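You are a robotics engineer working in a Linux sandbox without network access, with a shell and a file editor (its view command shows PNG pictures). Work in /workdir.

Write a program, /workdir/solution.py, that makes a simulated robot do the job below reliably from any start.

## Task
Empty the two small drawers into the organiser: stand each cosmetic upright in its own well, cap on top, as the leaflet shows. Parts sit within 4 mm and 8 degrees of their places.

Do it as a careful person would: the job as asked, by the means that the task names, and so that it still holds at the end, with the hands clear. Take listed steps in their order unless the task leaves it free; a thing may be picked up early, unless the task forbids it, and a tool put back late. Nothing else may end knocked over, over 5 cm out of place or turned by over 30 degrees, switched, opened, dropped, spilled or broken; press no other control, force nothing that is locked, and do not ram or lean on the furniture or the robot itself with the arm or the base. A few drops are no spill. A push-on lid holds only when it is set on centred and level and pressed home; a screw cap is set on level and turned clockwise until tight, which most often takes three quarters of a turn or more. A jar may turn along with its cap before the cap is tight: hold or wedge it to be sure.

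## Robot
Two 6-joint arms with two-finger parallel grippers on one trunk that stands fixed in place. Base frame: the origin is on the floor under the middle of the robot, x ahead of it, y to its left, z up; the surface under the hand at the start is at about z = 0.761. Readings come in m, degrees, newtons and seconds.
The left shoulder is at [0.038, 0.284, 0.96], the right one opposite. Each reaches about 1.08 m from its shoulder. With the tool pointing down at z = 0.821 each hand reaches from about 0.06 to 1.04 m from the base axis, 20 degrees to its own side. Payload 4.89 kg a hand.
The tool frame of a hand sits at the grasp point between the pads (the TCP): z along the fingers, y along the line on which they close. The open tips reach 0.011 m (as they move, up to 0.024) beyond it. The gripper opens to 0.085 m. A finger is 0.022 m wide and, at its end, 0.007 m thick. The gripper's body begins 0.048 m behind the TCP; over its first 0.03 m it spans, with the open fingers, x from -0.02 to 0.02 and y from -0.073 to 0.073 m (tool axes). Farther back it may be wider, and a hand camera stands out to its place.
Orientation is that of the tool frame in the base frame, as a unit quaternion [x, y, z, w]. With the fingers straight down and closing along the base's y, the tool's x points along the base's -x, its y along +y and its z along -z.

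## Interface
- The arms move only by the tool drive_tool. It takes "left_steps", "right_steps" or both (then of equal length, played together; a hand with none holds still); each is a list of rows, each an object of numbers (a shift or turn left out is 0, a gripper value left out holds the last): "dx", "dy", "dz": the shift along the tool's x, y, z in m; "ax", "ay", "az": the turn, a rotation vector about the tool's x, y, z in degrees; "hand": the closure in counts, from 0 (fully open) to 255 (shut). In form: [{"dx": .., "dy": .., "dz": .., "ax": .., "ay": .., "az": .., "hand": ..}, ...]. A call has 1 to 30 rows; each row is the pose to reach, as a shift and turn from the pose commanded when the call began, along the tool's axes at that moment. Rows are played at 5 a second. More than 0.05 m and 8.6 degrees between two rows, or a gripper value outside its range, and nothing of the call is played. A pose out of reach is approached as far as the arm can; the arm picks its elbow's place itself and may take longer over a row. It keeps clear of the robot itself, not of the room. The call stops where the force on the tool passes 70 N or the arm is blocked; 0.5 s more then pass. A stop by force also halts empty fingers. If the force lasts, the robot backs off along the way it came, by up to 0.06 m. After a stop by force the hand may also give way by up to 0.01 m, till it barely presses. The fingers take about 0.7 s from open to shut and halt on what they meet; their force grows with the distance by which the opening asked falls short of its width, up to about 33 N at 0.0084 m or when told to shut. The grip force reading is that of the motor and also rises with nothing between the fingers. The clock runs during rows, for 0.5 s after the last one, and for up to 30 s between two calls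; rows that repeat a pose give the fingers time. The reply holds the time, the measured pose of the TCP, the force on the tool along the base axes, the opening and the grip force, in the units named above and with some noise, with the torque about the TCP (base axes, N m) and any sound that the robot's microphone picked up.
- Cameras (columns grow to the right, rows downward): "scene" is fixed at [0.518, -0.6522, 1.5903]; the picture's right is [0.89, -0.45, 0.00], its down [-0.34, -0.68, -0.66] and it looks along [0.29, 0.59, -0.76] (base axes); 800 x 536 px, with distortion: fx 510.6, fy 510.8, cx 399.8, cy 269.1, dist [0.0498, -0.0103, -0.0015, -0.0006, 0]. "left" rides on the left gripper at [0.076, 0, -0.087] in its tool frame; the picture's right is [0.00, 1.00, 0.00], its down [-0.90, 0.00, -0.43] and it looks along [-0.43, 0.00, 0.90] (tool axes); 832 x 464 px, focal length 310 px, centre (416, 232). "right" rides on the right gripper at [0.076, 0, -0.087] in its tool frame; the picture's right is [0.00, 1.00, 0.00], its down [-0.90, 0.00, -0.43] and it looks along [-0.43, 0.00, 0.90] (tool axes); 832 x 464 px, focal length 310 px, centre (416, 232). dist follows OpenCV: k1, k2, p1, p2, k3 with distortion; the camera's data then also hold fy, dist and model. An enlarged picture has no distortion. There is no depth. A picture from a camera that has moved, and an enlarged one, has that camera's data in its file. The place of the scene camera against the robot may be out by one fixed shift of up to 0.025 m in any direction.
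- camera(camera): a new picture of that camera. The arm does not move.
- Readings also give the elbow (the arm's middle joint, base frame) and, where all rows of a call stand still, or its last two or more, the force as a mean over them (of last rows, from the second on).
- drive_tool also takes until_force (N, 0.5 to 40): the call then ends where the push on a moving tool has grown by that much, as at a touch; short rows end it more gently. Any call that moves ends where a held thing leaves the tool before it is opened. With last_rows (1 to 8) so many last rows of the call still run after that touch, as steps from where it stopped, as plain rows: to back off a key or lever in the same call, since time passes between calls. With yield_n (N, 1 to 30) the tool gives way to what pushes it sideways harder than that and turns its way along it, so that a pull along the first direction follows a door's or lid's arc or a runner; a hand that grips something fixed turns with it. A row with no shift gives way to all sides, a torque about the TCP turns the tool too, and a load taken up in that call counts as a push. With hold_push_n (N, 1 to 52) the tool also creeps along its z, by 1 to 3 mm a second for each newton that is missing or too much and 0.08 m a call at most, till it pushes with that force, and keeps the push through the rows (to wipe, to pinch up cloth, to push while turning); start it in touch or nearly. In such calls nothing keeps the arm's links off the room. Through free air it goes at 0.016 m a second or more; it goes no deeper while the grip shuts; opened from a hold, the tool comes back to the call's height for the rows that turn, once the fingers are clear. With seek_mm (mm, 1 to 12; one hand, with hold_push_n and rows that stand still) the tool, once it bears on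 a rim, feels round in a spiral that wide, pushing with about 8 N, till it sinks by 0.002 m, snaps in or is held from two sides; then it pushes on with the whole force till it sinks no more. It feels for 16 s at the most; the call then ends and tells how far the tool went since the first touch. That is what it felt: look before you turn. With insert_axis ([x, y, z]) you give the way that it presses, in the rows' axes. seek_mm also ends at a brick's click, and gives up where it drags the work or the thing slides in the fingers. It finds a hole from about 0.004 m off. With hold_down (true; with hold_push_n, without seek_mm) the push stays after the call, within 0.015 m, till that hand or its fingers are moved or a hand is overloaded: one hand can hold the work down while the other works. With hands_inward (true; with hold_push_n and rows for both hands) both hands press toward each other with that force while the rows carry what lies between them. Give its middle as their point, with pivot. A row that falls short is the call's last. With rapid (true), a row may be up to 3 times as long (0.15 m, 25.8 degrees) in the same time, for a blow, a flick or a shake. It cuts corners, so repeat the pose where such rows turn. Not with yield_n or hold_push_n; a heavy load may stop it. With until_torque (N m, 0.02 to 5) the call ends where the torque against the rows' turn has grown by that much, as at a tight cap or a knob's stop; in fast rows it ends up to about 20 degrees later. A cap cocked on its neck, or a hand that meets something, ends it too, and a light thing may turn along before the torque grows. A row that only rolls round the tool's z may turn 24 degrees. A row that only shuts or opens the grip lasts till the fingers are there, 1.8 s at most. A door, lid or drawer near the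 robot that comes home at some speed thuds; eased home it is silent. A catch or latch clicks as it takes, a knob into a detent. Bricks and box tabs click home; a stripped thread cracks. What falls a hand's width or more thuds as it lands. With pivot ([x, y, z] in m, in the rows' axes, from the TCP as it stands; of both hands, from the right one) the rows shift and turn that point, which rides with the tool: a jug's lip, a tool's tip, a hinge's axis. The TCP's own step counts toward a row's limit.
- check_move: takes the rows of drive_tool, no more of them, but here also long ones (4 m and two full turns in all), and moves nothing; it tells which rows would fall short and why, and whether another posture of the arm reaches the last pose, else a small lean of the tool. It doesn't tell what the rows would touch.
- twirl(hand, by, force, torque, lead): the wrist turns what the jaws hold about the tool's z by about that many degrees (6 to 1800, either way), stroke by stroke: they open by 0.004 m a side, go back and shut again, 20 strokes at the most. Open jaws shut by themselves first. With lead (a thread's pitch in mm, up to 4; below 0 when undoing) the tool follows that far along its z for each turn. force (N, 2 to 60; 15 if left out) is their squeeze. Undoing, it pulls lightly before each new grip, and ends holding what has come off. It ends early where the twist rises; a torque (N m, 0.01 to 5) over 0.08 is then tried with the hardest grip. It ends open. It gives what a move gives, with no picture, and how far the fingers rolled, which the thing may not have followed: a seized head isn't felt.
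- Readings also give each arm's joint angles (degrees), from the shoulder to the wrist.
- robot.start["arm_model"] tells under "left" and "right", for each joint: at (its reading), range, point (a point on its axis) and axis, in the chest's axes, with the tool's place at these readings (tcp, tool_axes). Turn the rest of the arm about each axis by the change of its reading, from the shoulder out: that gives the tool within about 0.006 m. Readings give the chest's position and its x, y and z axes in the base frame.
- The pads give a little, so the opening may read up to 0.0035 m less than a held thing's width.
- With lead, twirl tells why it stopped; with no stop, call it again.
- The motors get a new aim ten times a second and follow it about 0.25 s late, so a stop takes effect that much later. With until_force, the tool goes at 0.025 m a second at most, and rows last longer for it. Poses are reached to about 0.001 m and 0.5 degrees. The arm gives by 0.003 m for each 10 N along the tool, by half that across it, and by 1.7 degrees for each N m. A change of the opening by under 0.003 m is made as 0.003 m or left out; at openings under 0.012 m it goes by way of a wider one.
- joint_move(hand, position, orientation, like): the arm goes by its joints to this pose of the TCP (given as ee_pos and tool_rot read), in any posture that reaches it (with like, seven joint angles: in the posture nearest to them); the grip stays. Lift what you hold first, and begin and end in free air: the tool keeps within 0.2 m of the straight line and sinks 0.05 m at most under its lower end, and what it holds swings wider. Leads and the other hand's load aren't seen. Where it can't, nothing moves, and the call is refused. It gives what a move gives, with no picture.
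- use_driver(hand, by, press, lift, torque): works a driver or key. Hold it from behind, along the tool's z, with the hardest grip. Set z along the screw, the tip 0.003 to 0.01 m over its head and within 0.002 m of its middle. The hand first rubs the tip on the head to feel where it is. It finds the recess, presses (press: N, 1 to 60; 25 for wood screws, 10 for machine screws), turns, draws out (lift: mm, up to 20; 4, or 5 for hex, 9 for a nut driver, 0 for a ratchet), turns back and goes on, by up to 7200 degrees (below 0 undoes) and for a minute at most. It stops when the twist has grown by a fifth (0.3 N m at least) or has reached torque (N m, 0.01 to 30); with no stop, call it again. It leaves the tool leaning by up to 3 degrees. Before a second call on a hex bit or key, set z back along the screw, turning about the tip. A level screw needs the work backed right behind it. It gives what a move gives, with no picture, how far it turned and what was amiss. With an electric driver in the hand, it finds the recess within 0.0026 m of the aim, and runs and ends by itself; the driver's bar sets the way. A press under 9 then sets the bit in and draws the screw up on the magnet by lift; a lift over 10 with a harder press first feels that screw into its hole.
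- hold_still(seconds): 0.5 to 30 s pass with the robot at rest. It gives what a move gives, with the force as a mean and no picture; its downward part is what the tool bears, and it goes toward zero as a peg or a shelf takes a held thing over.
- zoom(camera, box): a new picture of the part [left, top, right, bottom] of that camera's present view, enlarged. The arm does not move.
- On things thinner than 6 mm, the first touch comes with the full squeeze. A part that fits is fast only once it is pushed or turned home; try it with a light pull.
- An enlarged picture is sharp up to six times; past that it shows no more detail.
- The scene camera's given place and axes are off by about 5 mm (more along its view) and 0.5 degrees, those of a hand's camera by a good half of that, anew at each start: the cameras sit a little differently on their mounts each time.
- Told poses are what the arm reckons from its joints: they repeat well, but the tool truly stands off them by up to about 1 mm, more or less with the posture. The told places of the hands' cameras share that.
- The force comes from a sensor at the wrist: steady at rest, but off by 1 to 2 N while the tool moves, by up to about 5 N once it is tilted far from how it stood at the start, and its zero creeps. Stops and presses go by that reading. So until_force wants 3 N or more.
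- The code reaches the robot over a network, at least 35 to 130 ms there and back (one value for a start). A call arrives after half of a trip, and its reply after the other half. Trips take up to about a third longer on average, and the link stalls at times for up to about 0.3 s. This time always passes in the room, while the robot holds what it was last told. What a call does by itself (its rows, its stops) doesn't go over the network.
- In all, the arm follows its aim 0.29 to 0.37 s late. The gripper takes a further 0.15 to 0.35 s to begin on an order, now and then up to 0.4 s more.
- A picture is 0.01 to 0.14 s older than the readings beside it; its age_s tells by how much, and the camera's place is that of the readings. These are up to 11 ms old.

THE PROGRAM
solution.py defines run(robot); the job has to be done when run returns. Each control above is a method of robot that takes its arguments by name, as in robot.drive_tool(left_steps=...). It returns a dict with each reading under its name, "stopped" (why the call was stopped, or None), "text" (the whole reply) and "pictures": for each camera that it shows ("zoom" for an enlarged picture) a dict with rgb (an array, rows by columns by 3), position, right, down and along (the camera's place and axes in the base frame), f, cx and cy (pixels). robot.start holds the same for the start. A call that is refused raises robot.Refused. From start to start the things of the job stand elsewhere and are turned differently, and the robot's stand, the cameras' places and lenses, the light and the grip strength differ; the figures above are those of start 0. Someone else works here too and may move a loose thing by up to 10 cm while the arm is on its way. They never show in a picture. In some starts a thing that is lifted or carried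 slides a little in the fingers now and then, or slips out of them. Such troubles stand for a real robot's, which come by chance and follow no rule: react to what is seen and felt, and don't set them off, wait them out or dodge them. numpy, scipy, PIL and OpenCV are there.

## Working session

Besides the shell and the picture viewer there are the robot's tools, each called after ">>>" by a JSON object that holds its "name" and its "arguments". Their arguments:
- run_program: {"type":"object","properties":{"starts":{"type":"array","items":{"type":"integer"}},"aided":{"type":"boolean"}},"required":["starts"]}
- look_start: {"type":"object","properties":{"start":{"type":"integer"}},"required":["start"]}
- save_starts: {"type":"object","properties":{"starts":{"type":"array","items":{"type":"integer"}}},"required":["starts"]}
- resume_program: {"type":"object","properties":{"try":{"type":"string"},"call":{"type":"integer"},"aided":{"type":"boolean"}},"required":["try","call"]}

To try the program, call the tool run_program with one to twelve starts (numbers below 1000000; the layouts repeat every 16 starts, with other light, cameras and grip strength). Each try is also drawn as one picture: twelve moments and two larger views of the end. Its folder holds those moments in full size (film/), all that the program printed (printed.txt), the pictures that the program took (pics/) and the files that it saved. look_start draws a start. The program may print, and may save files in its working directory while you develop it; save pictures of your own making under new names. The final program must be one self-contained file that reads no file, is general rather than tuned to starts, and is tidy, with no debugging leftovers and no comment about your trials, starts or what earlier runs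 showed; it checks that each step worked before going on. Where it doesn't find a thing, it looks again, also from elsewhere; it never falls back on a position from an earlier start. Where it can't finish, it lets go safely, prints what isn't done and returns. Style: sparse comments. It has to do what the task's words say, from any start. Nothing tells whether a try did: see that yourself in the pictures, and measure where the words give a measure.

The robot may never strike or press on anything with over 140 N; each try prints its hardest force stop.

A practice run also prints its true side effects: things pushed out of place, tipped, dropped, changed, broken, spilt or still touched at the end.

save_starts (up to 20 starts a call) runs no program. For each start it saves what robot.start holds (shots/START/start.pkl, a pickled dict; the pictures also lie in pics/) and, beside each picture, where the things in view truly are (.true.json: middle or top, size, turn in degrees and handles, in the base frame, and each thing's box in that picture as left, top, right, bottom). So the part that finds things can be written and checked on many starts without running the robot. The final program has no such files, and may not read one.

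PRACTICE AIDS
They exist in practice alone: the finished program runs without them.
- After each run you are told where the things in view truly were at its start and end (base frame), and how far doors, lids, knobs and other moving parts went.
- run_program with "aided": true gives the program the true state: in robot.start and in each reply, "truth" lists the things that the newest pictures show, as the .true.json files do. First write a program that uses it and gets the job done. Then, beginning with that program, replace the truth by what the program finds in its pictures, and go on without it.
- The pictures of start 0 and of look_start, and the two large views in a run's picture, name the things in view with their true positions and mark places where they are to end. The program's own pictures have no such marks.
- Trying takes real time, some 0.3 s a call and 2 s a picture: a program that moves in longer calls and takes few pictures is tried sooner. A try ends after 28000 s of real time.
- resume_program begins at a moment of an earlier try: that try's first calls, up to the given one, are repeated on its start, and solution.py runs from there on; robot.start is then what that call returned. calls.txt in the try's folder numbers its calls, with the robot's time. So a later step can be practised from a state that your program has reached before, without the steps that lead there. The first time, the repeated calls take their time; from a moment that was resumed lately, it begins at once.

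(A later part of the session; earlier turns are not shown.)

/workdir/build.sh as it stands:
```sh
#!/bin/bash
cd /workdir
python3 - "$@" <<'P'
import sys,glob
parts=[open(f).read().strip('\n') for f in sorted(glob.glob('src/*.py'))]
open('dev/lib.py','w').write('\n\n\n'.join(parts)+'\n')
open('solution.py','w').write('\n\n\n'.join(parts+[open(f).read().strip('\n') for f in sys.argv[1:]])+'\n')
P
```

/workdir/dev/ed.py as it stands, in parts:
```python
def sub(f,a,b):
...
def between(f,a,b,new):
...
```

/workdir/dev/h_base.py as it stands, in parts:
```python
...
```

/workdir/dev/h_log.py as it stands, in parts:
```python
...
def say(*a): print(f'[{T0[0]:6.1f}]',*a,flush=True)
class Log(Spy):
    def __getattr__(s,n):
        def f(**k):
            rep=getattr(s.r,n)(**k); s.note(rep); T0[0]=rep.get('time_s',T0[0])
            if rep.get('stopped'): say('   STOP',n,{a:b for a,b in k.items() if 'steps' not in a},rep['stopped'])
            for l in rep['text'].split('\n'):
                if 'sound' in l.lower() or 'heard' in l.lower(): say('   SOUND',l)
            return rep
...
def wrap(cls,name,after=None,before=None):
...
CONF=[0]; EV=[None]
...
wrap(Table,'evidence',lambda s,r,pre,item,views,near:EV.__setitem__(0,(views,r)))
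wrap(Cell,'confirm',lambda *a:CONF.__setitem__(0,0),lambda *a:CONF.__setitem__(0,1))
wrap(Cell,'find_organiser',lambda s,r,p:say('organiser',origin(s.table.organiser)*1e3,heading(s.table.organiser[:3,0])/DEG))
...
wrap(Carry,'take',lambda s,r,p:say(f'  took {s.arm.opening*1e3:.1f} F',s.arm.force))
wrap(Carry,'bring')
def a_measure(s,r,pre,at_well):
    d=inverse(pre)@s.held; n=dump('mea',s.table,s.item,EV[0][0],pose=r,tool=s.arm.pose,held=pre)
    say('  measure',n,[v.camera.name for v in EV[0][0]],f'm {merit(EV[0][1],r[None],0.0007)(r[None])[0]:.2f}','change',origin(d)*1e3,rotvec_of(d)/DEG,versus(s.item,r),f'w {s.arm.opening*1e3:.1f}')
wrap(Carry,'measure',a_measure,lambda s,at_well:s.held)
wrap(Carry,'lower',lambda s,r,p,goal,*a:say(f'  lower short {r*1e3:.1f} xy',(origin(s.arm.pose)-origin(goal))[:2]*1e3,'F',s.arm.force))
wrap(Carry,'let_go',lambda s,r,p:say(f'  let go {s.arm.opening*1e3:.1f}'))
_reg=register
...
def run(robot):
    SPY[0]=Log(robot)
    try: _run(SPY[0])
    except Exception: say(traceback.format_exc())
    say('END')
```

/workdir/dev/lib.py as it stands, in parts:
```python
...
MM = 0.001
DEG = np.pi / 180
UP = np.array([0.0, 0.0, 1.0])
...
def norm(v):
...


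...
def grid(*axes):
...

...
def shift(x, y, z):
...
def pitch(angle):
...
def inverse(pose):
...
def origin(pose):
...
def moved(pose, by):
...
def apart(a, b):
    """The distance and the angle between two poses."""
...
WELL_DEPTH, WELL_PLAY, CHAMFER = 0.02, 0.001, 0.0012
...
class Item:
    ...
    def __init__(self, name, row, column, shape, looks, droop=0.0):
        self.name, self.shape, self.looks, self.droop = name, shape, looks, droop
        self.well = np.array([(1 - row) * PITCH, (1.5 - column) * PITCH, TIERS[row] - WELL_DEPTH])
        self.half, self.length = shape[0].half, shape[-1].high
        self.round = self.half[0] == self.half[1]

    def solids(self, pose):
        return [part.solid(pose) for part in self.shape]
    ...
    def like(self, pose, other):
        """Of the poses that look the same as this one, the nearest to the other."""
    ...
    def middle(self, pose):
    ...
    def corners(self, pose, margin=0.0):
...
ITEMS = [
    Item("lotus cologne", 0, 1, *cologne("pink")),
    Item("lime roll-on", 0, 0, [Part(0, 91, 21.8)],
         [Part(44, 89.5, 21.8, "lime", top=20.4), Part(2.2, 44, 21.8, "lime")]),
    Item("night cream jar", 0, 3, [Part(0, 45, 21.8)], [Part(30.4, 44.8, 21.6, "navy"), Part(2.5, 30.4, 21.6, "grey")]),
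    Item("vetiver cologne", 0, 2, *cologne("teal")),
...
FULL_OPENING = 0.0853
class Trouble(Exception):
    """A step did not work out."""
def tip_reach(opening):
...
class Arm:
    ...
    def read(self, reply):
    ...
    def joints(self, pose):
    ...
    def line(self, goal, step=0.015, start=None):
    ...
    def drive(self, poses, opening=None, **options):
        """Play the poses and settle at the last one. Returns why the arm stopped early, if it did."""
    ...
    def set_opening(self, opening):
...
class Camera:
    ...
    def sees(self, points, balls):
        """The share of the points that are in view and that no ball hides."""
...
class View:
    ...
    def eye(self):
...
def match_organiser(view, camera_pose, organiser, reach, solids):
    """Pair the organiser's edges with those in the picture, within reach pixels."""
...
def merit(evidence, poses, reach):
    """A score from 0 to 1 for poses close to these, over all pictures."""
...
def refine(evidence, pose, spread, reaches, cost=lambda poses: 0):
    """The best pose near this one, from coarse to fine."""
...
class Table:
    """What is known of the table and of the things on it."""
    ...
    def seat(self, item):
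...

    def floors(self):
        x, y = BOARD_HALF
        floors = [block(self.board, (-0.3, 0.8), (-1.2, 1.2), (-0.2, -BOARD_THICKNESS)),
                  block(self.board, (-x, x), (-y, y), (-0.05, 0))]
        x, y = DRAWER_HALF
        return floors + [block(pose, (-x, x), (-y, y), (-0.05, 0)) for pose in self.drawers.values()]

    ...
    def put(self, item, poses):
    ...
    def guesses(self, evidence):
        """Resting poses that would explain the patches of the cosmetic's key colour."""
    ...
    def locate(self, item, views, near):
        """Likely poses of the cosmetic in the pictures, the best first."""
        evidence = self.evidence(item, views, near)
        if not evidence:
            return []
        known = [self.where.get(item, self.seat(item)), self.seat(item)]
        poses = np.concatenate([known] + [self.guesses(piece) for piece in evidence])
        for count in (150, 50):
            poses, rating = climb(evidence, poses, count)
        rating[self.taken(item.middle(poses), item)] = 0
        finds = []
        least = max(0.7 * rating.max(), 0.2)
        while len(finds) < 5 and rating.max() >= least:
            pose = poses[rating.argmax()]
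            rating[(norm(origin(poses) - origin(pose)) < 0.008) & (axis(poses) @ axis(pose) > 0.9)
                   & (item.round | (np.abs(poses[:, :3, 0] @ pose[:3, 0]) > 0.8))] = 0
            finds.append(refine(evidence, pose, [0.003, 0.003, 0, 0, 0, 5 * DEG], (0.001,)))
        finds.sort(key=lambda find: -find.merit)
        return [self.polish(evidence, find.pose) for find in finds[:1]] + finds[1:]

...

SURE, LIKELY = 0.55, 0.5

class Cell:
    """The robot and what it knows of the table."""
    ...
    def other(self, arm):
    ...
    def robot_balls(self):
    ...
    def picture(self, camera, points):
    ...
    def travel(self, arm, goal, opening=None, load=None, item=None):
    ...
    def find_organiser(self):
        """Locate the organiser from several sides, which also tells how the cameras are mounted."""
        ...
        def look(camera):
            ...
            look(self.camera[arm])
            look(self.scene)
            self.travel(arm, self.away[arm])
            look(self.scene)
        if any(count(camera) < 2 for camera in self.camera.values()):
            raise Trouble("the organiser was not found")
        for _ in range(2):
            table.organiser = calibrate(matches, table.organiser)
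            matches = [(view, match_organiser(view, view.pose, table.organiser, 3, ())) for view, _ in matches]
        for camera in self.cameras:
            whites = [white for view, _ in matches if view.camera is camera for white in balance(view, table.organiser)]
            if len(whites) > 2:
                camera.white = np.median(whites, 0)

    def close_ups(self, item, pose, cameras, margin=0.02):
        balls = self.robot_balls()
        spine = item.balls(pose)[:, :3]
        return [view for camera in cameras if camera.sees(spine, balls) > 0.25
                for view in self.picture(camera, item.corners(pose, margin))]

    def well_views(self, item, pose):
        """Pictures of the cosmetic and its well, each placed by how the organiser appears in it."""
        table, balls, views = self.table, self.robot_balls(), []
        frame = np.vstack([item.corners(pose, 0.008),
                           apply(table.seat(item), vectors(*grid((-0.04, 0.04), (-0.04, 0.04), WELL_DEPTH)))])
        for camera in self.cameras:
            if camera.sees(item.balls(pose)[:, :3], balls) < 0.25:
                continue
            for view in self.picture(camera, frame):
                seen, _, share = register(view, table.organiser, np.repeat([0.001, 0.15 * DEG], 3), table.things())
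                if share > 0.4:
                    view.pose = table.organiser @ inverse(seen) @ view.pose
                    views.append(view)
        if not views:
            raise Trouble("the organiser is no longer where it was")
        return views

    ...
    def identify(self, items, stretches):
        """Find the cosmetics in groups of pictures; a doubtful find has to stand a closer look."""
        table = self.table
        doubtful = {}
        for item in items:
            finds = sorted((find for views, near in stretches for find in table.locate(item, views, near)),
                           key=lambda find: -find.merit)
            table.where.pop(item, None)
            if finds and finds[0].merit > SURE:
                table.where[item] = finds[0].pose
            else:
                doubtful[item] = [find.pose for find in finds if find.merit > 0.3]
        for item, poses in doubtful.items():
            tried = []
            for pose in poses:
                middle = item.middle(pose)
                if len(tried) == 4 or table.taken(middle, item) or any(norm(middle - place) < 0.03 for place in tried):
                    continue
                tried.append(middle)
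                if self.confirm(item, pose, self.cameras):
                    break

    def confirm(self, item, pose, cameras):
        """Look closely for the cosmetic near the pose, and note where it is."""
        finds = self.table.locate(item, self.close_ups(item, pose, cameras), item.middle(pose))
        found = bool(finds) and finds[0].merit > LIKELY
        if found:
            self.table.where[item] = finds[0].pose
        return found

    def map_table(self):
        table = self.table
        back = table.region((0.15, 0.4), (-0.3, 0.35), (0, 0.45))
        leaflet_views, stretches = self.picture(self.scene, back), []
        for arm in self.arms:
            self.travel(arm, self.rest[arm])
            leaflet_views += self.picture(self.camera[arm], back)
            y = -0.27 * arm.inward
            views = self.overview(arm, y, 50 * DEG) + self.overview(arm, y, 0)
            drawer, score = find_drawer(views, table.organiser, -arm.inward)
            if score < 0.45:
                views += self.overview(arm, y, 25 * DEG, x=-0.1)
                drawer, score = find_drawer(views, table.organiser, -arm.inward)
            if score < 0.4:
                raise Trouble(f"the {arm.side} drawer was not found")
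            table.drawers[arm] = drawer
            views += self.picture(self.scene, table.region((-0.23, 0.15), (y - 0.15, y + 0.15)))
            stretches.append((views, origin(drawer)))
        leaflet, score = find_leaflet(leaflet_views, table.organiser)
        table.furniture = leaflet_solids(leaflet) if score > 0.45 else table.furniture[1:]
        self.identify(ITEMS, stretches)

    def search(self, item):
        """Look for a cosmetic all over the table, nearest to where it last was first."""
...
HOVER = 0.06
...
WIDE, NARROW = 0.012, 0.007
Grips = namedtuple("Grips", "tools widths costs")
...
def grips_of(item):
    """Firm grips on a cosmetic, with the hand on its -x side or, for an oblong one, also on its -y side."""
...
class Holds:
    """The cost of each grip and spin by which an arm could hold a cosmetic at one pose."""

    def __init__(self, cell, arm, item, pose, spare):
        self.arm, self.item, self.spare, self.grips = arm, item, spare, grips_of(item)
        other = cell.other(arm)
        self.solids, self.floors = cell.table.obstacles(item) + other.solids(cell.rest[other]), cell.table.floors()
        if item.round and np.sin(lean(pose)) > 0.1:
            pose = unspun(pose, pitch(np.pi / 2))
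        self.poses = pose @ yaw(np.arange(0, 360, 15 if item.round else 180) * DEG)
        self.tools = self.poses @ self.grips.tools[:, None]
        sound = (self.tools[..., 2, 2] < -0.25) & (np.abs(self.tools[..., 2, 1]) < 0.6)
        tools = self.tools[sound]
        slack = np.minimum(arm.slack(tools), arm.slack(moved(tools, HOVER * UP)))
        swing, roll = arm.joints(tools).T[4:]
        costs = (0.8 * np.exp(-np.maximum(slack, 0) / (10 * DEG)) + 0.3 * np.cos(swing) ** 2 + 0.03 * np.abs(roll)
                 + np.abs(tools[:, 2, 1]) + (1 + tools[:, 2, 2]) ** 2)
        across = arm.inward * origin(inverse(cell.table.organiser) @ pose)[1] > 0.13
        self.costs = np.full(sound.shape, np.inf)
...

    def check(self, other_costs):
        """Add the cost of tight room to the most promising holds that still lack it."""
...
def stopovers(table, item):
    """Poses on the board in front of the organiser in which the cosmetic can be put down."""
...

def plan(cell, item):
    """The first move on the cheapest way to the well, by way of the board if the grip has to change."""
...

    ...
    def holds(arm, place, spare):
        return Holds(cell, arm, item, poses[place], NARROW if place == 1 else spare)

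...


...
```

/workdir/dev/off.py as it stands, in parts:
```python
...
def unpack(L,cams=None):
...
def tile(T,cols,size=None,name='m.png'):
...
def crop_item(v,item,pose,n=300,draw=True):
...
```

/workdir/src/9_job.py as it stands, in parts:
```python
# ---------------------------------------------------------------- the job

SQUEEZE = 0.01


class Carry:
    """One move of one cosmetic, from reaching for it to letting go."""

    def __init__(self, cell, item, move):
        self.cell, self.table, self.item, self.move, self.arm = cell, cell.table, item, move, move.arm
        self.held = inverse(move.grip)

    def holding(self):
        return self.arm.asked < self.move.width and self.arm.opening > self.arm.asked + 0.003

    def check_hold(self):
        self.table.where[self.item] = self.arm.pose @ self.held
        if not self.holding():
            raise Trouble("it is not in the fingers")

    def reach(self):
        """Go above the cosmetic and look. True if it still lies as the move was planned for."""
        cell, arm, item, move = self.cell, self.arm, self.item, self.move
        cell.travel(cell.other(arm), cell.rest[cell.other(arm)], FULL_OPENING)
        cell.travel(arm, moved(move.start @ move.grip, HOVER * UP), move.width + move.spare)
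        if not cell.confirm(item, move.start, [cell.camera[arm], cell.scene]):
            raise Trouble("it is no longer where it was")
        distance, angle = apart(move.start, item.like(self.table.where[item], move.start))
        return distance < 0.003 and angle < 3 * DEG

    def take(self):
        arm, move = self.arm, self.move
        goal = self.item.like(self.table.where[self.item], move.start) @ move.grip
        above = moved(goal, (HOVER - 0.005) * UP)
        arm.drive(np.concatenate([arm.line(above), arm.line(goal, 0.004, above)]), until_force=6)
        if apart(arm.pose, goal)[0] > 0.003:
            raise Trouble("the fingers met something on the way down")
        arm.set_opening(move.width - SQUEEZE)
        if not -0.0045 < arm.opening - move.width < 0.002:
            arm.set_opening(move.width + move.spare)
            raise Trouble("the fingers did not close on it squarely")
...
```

View /workdir/runs/009_start7/film.png

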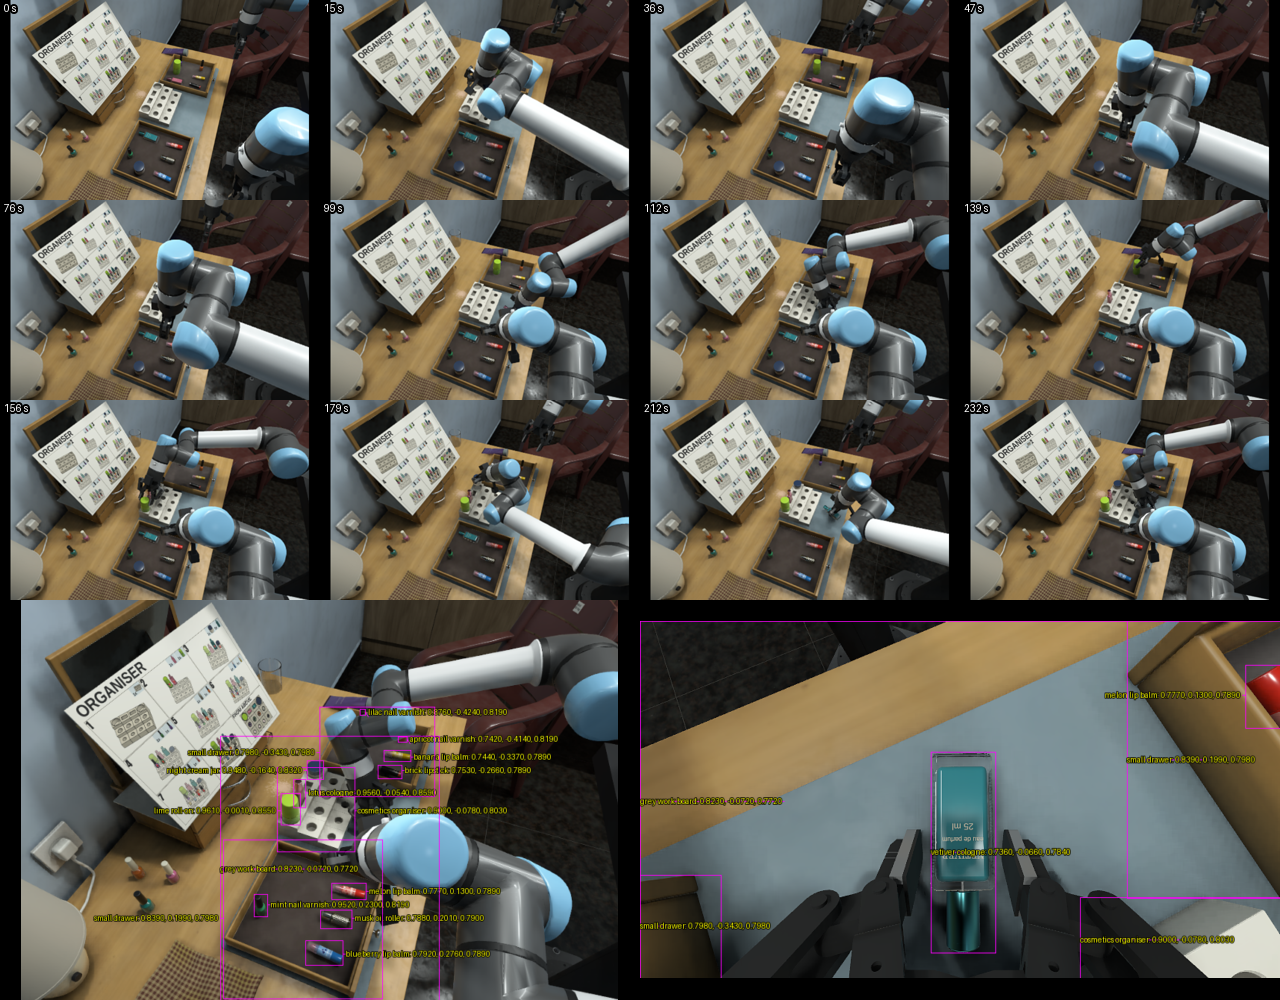

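```bash
cd /workdir && cat >> dev/off.py <<'E'
BY={i.name:i for i in ITEMS}
def load(run,n):
    f=glob.glob(f'/workdir/runs/{run}/d{n:03d}_*.pkl')[0]; D=pickle.load(open(f,'rb')); V=unpack(D['views'])
    for v,d in zip(V,D['views']): v.pose=d['pose']
    tb=Table(D['org']); tb.drawers=dict(enumerate(D['drawers'])); tb.where={BY[k]:p for k,p in D['where'].items()}
    return D,V,tb,BY[D['item']]
E
cat > dev/show.py <<'E'
from off import *
T=[]
for a in sys.argv[1:]:
    run,ns=a.split(':')
    for n in map(int,ns.split(',')):
        D,V,tb,it=load(run,n); p=D['pose'] if 'pose' in D else D['finds'][0][0] if D['finds'] else tb.where.get(it,tb.seat(it))
        print(a,n,it.name,'found',it.middle(p)*1e3,'where',it.middle(tb.where[it])*1e3 if it in tb.where else None,'true',D['truth'] and (D['truth']['centre'],D['truth']['tilt']))
        for v in V:
            im=crop_item(v,it,p,320); cv2.putText(im,f'{n} {v.camera.name}',(4,14),0,.5,(0,255,255)); T.append(im)
tile(T,min(5,len(T)))
E
python3 dev/show.py 009_start7:3,4,12,13 009_start1:4,5,6,14; grep -n "" runs/009_start7/calls.txt | sed -n 40,50p | cut -c1-250; ls runs/009_start7
```

```text
009_start7:3,4,12,13 3 lotus cologne found [736.06 -67.06 801.56] where [734.97 -65.94 802.26] true ([0.735, -0.066, 0.802], 90)
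009_start7:3,4,12,13 4 lotus cologne found [736.09 -64.59 785.1 ] where [736.35 -65.76 785.1 ] true ([0.736, -0.065, 0.784], 90)
009_start7:3,4,12,13 12 vetiver cologne found [737.01 -66.52 804.04] where [735.81 -65.64 804.72] true ([0.737, -0.066, 0.804], 90)
009_start7:3,4,12,13 13 vetiver cologne found [733.26 -64.69 774.  ] where [735.88 -66.76 784.  ] true ([0.736, -0.066, 0.784], 90)
009_start1:4,5,6,14 4 lotus cologne found [736.18 -81.6  814.5 ] where [751.72 -89.67 774.05] true ([0.753, -0.09, 0.77], 90)
009_start1:4,5,6,14 5 lotus cologne found [748.85 -91.04 774.  ] where [736.18 -81.6  814.5 ] true ([0.753, -0.09, 0.77], 90)
009_start1:4,5,6,14 6 lotus cologne found [750.85 -89.68 774.  ] where [748.85 -91.04 774.  ] true ([0.753, -0.09, 0.77], 90)
009_start1:4,5,6,14 14 vetiver cologne found [750.36 -90.74 773.81] where [751.51 -88.69 773.81] true ([0.753, -0.089, 0.77], 90)
40:40 77.5 s zoom
41:41 77.6 s zoom
42:42 83.2 s drive_tool
43:43 85.8 s drive_tool
44:44 85.9 s zoom
45:45 86.0 s zoom
46:46 90.8 s drive_tool
47:47 93.1 s drive_tool
48:48 95.3 s drive_tool
49:49 98.7 s drive_tool
50:50 98.8 s zoom
calls.txt
d000_loc_min.pkl
d001_loc_mus.pkl
d002_loc_lot.pkl
d003_mea_lot.pkl
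d004_loc_lot.pkl
d005_mea_lot.pkl
d006_loc_lim.pkl
d007_mea_lim.pkl
d008_loc_nig.pkl
d009_mea_nig.pkl
d010_mea_nig.pkl
d011_loc_vet.pkl
d012_mea_vet.pkl
d013_loc_vet.pkl
d014_loc_vet.pkl
film
film.png
pics
printed.txt
solution.py
```

View /workdir/m.png

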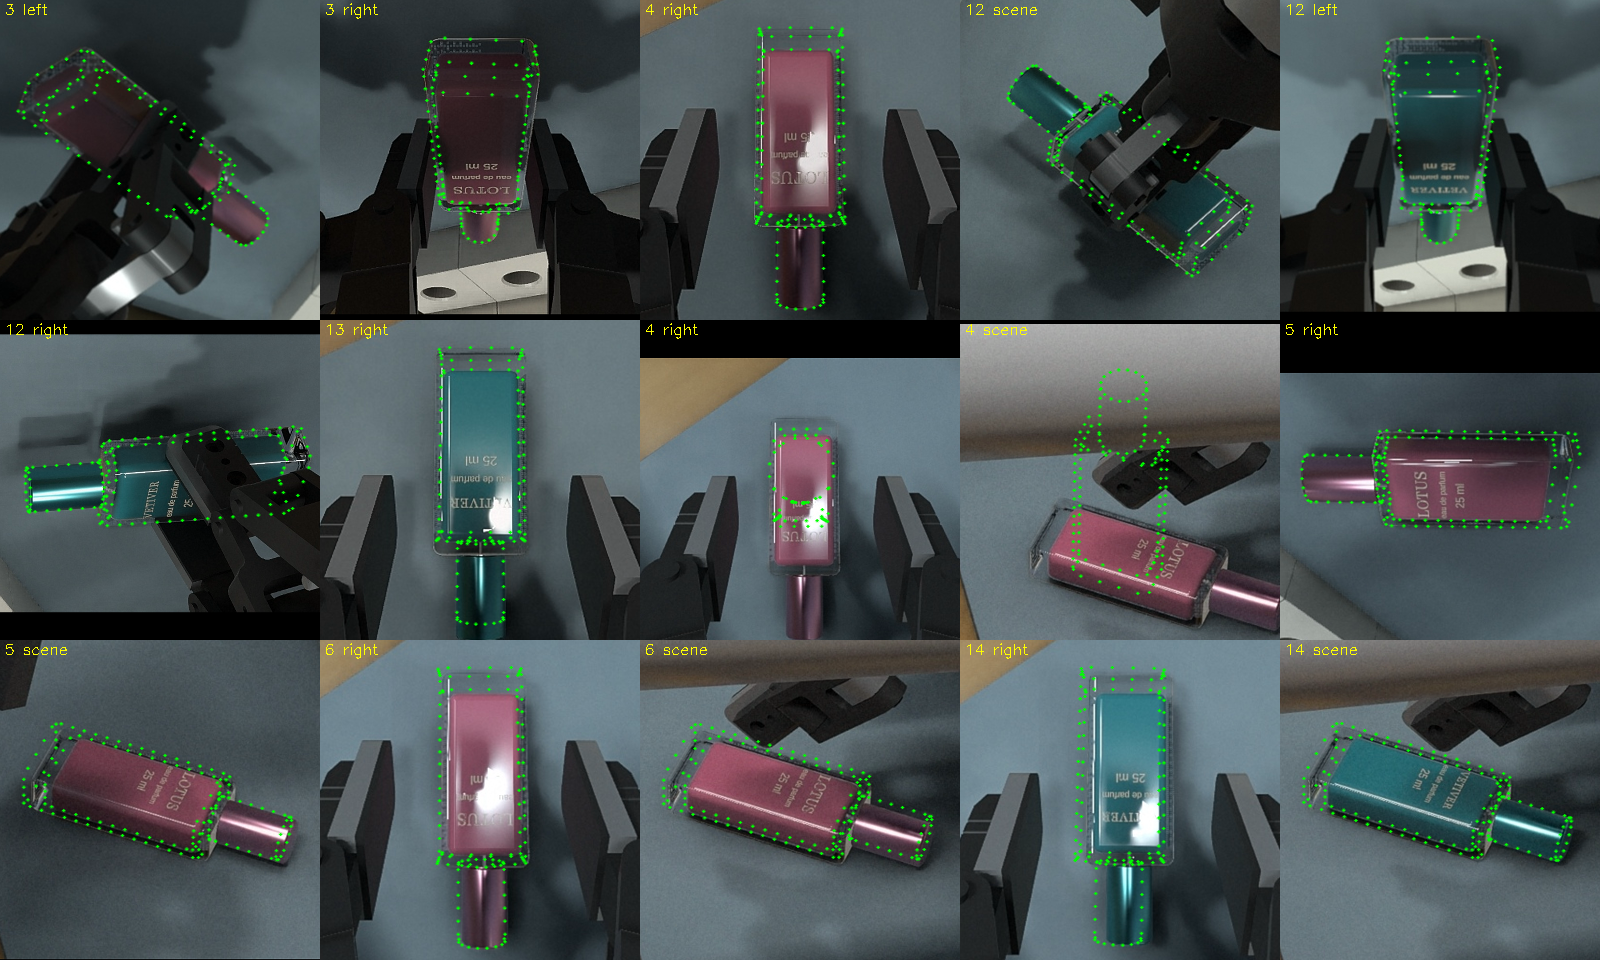

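```bash
cd /workdir && python3 dev/show.py 009_start1:10,11,18,20,21,9 009_start7:8,9,10 >/dev/null
```

```text
(no output)
```

View /workdir/m.png

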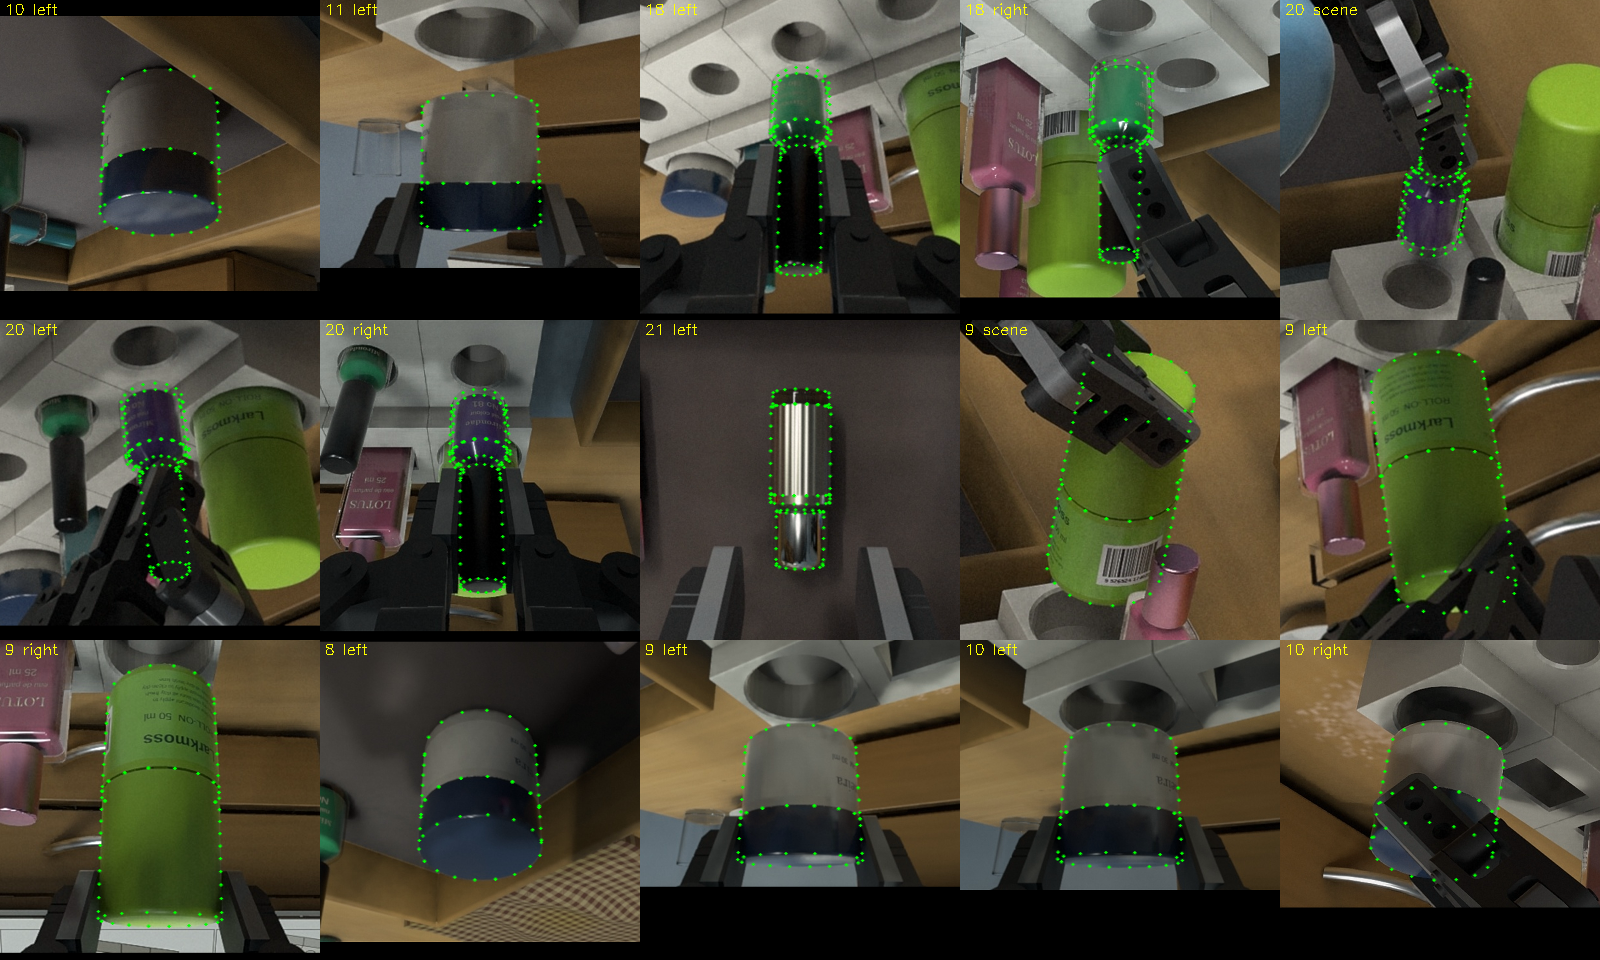

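```bash
cd /workdir && cat dev/ed.py && python3 - <<'E'
import sys; sys.path.insert(0,'dev')
from ed import *
sub(7,'''            matches = [(view, match_organiser(view, view.pose, table.organiser, 3, ())) for view, _ in matches]
''','''            matches = [(view, match_organiser(view, view.pose, table.organiser, 3, ())) for view, _ in matches]
        self.table = Table(table.organiser)
''')
sub(6,'''        known = [self.where.get(item, self.seat(item)), self.seat(item)]
        poses = np.concatenate([known] + [self.guesses(piece) for piece in evidence])
''','''        known = [self.seat(other) @ way for other in ITEMS for way in (np.eye(4), item.flip)
                 if (other.half > item.half - WELL_PLAY).all()]
        if item in self.where:
            known.append(self.put(item, self.where[item]))
        poses = np.concatenate([known] + [self.guesses(piece) for piece in evidence])
''')
sub(6,'''    def floors(self):''','''    def seated(self, item):
        if item not in self.where:
            return False
        pose, seat = self.where[item], self.seat(item)
        return norm(item.middle(pose) - item.middle(seat)) < 0.004 and apart(item.like(pose, seat), seat)[1] < 8 * DEG

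    def floors(self):''')
sub(2,'''        self.round = self.half[0] == self.half[1]
''','''        self.round = self.half[0] == self.half[1]
        self.flip = shift(0, 0, self.length) @ pitch(np.pi)
''')
between(7,'    def confirm(self','    def map_table','''    def confirm(self, item, pose, expected=False):
        """Look closely for the cosmetic near the pose, and note where it is."""
        finds = self.table.locate(item, self.close_ups(item, pose), item.middle(pose))
        self.table.where.pop(item, None)
        for seen, score in finds[:1]:
            if score > (PLAUSIBLE if expected and norm(origin(seen) - origin(pose)) < 0.005 else LIKELY):
                self.table.where[item] = seen
        return item in self.table.where

''')
sub(7,'SURE, LIKELY = 0.55, 0.5','SURE, LIKELY, PLAUSIBLE = 0.55, 0.5, 0.4')
sub(7,'if self.confirm(item, pose, self.cameras):','if self.confirm(item, pose):')
between(7,'    def close_ups','    def well_views','''    def close_ups(self, item, pose):
        balls, spine = self.robot_balls(), item.balls(pose)[:, :3]
        return [view for camera in self.cameras if camera.sees(spine, balls) > 0.25
                for view in self.picture(camera, item.corners(pose, 0.02))]

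''')
sub(8,'''    def __init__(self, cell, arm, item, pose, spare):
        self.arm, self.item, self.spare, self.grips = arm, item, spare, grips_of(item)''','''    def __init__(self, cell, arm, item, pose, spare, grips):
        self.arm, self.item, self.spare, self.grips = arm, item, spare, grips''')
sub(8,'NARROW if place == 1 else spare)','NARROW if place == 1 else spare, grips_of(item))')
sub(8,'''def plan(cell, item):''','''def landing(cell, arm, item, grip, width, poses):
    """The best of the poses, spun as needed, in which the cosmetic can be let go from the present grip."""
    best, limit = None, np.inf
    now = arm.joints(arm.pose)
    for pose in poses:
        holds = Holds(cell, arm, item, pose, NARROW, Grips(grip[None], np.array([width]), np.zeros(1)))
        holds.check(np.zeros(1))
        costs = holds.costs[0] + norm(arm.joints(holds.tools[0]) - now)
        if costs.min() < limit:
            best, limit = holds.poses[costs.argmin()], costs.min()
    return best


def plan(cell, item):''')
open('src/9_job.py','w').write('''# ---------------------------------------------------------------- the job

SQUEEZE, TOUCH = 0.01, 6


class Carry:
    """One move of one cosmetic, from reaching for it to letting go."""

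    def __init__(self, cell, item, move):
        self.cell, self.table, self.item, self.move, self.arm = cell, cell.table, item, move, move.arm
        self.held = inverse(move.grip)

    def holding(self):
        return self.arm.asked < self.move.width and self.arm.opening > self.arm.asked + 0.003

    def check_hold(self):
        self.table.where[self.item] = self.arm.pose @ self.held
        if not self.holding():
            raise Trouble("it has left the fingers")

    def reach(self):
        """Go above the cosmetic and look. True if it still lies as the move was planned for."""
        cell, arm, item, move = self.cell, self.arm, self.item, self.move
        cell.travel(cell.other(arm), cell.rest[cell.other(arm)], FULL_OPENING)
        cell.travel(arm, moved(move.start @ move.grip, HOVER * UP), move.width + move.spare)
        if not cell.confirm(item, move.start, expected=True):
            return False
        distance, angle = apart(move.start, item.like(self.table.where[item], move.start))
        return distance < 0.003 and angle < 3 * DEG

    def take(self):
        arm, move = self.arm, self.move
        goal = self.item.like(self.table.where[self.item], move.start) @ move.grip
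        above = moved(goal, (HOVER - 0.005) * UP)
        arm.drive(np.concatenate([arm.line(above), arm.line(goal, 0.004, above)]), until_force=TOUCH)
        if apart(arm.pose, goal)[0] > 0.003:
            raise Trouble("the fingers met something on the way down")
        arm.set_opening(move.width - SQUEEZE)
        if abs(arm.opening - move.width) > 0.005:
            arm.set_opening(move.width + move.spare)
            raise Trouble("the fingers did not close on it squarely")
        arm.drive(arm.line(moved(goal, HOVER * UP), 0.01))
        self.check_hold()

    def bring(self, pose):
        try:
            self.cell.travel(self.arm, pose @ inverse(self.held), load=self.item.balls(self.held), item=self.item)
        finally:
            self.check_hold()

    def slides(self):
        """Ways in which the cosmetic may have slid or turned between the pads."""
        span = np.arange(-0.015, 0.016, 0.005)
        x, z, angle = grid(span, span, np.arange(-48, 49, 6) * DEG)
        pad = tip_reach(self.arm.opening) - 0.01
        return self.arm.pose @ shift(x, 0, z + pad) @ pitch(angle) @ shift(0, 0, -pad) @ self.held

    def measure(self, at_well):
        """See how the cosmetic sits in the fingers."""
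        arm, item = self.arm, self.item
        expected = arm.pose @ self.held
        views = self.cell.well_views(item, expected) if at_well else self.cell.close_ups(item, expected)
        evidence = self.table.evidence(item, views, item.middle(expected))

        def off_centre(poses):
            local = inverse(arm.pose) @ poses
            return 0.005 * ((item.middle(local)[:, 1] / 0.0015) ** 2 + (local[:, 1, 2] / (1.5 * DEG)) ** 2
                            + (not item.round) * (local[:, 1, :2].prod(1) / (1 * DEG)) ** 2)

        best = refine(evidence, expected, np.repeat([0.0015, 1.5 * DEG], 3), (0.001, 0.0004), off_centre)
        slides = self.slides()
        for pose in slides[np.argsort(-merit(evidence, slides, 0.002)(slides))[:2]]:
            slid = refine(evidence, pose, np.repeat([0.002, 3 * DEG], 3), (0.001, 0.0004), off_centre)
            best = slid if slid.merit > best.merit + 0.01 else best
        if best.merit > PLAUSIBLE:
            self.held = inverse(arm.pose) @ best.pose
        return best.merit > PLAUSIBLE

    def landing(self, poses):
        now = self.arm.pose @ self.held
        return landing(self.cell, self.arm, self.item, inverse(self.held), self.arm.opening,
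                       [self.item.like(pose, now) for pose in poses])

    def lower(self, goal, start):
        """Go down to the goal until something is touched. Returns how far short the tool stopped."""
        arm = self.arm
        above = moved(goal, start * UP)
        arm.drive(np.concatenate([arm.line(above, 0.005), arm.line(goal, 0.0015, above)]), until_force=TOUCH)
        self.check_hold()
        return arm.pose[2, 3] - goal[2, 3]

    def insert(self):
        arm, item = self.arm, self.item
        self.bring(moved(self.move.end, (WELL_DEPTH + 0.025) * UP))
        for _ in range(7):
            if not self.measure(at_well=True):
                raise Trouble("it cannot be made out in the fingers")
            seen, seat = arm.pose @ self.held, self.landing([self.table.seat(item)])
            if seat is None:
                raise Trouble("it has slid too far in the fingers")
            if norm((origin(seen) - origin(seat))[:2]) > 0.004 or apart(seen, seat)[1] > 4 * DEG:
                self.bring(moved(seat, (WELL_DEPTH + 0.02) * UP))
            elif self.lower(moved(seat, MM * UP) @ inverse(self.held), WELL_DEPTH + 0.005) < 0.008:
                return
            else:
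                arm.drive(arm.line(moved(seat, (WELL_DEPTH + 0.012) * UP) @ inverse(self.held), 0.005))
                self.check_hold()
        raise Trouble("it would not go into its well")

    def set_down(self, pose):
        self.bring(moved(pose, 0.035 * UP))
        for _ in range(3):
            self.measure(at_well=False)
            for choice in ([pose], stopovers(self.table, self.item)):
                place = self.landing(choice)
                if place is not None:
                    pose = place
                    break
            if apart(self.arm.pose @ self.held, pose)[1] < 6 * DEG:
                break
            self.bring(moved(pose, 0.035 * UP))
        self.lower(pose @ inverse(self.held), 0.008)

    def let_go(self, spare):
        arm = self.arm
        if self.holding():
            arm.set_opening(max(arm.opening, self.move.width) + spare)
        arm.drive(arm.line(moved(arm.pose, HOVER * UP), 0.01))

    def give_up(self):
        """Put down what is still held, on the board if it can be got there, and take the hand away."""
        try:
            if self.holding():
                ways = stopovers(self.table, self.item)
                place = self.landing(ways)
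                if place is None:
                    now = self.arm.pose @ self.held
                    place = self.table.put(self.item, moved(now, self.item.middle(ways[0]) - self.item.middle(now)))
                self.set_down(place)
        finally:
            if self.holding():
                self.arm.drive(self.arm.line(moved(self.arm.pose, -0.2 * UP), 0.004), until_force=TOUCH)
            self.let_go(NARROW)

    def do(self):
        move = self.move
        try:
            self.take()
            if move.to_well:
                self.insert()
            else:
                self.set_down(move.end)
        except Trouble:
            self.give_up()
            raise
        self.let_go(NARROW if move.to_well else move.spare)
        if move.to_well:
            self.cell.confirm(self.item, self.table.seat(self.item), expected=True)


def stow(cell, item):
    table = cell.table
    setbacks = 0
    for _ in range(14):
        if table.seated(item) or setbacks == 4:
            return
        try:
            if item not in table.where:
                cell.search(item)
                continue
            carry = Carry(cell, item, plan(cell, item))
            if carry.reach():
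                carry.do()
        except Trouble as trouble:
            print(f"{item.name}: {trouble}")
            setbacks += 1
            if item not in table.where:
                return
            cell.search(item)


def run(robot):
    cell = Cell(robot)
    cell.find_organiser()
    cell.map_table()
    for _ in range(3):
        for item in ITEMS:
            stow(cell, item)
        for arm in cell.arms:
            cell.travel(arm, cell.rest[arm], FULL_OPENING)
        for item in filter(cell.table.seated, ITEMS):
            cell.confirm(item, cell.table.seat(item), expected=True)
        if all(map(cell.table.seated, ITEMS)):
            break
    for item in ITEMS:
        if not cell.table.seated(item):
            print(f"Not done: the {item.name} is not in its well.")
''')
s=open('dev/h_log.py').read()
s=s.replace("wrap(Cell,'confirm',lambda *a:CONF.__setitem__(0,0),lambda *a:CONF.__setitem__(0,1))","wrap(Cell,'confirm',lambda *a,**k:CONF.__setitem__(0,0),lambda *a,**k:CONF.__setitem__(0,1))")
s=s.replace("    d=inverse(pre)@s.held;","    ok=r; r=s.arm.pose@s.held; d=inverse(pre)@s.held;").replace("say('  measure',n,","say('  measure' if ok else '  MEASURE FAILED',n,")
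s=s.replace("lambda s,r,p:say(f'  let go","lambda s,r,p,*a:say(f'  let go")
s=s.replace("wrap(Carry,'bring')","wrap(Carry,'bring')\nwrap(Arm,'set_opening',lambda s,r,p,o:say(f'  closed {s.opening*1e3:.1f} for {o*1e3+10:.1f}') if o<p and abs(s.opening-o-.01)>.0012 else 0,lambda s,o:s.opening)")
s=s.replace("rep['stopped'])","rep['stopped'][:70])").replace("say('END')","say('END real',round(time.time()-t0),'cpu',round(time.process_time()))\n    print(' '*2500)").replace("    SPY[0]=Log(robot)","    SPY[0]=Log(robot); t0=time.time()")
open('dev/h_log.py','w').write(s)
E
./build.sh dev/h_base.py dev/h_log.py
```

```text
def sub(f,a,b):
    f='/workdir/src/'+[x for x in __import__('os').listdir('/workdir/src') if x.startswith(str(f))][0]
    s=open(f).read(); assert s.count(a)==1,(f,a,s.count(a)); open(f,'w').write(s.replace(a,b))
def between(f,a,b,new):
    f='/workdir/src/'+[x for x in __import__('os').listdir('/workdir/src') if x.startswith(str(f))][0]
    s=open(f).read(); i=s.index(a); j=s.index(b,i) if b else len(s); open(f,'w').write(s[:i]+new+s[j:])
```

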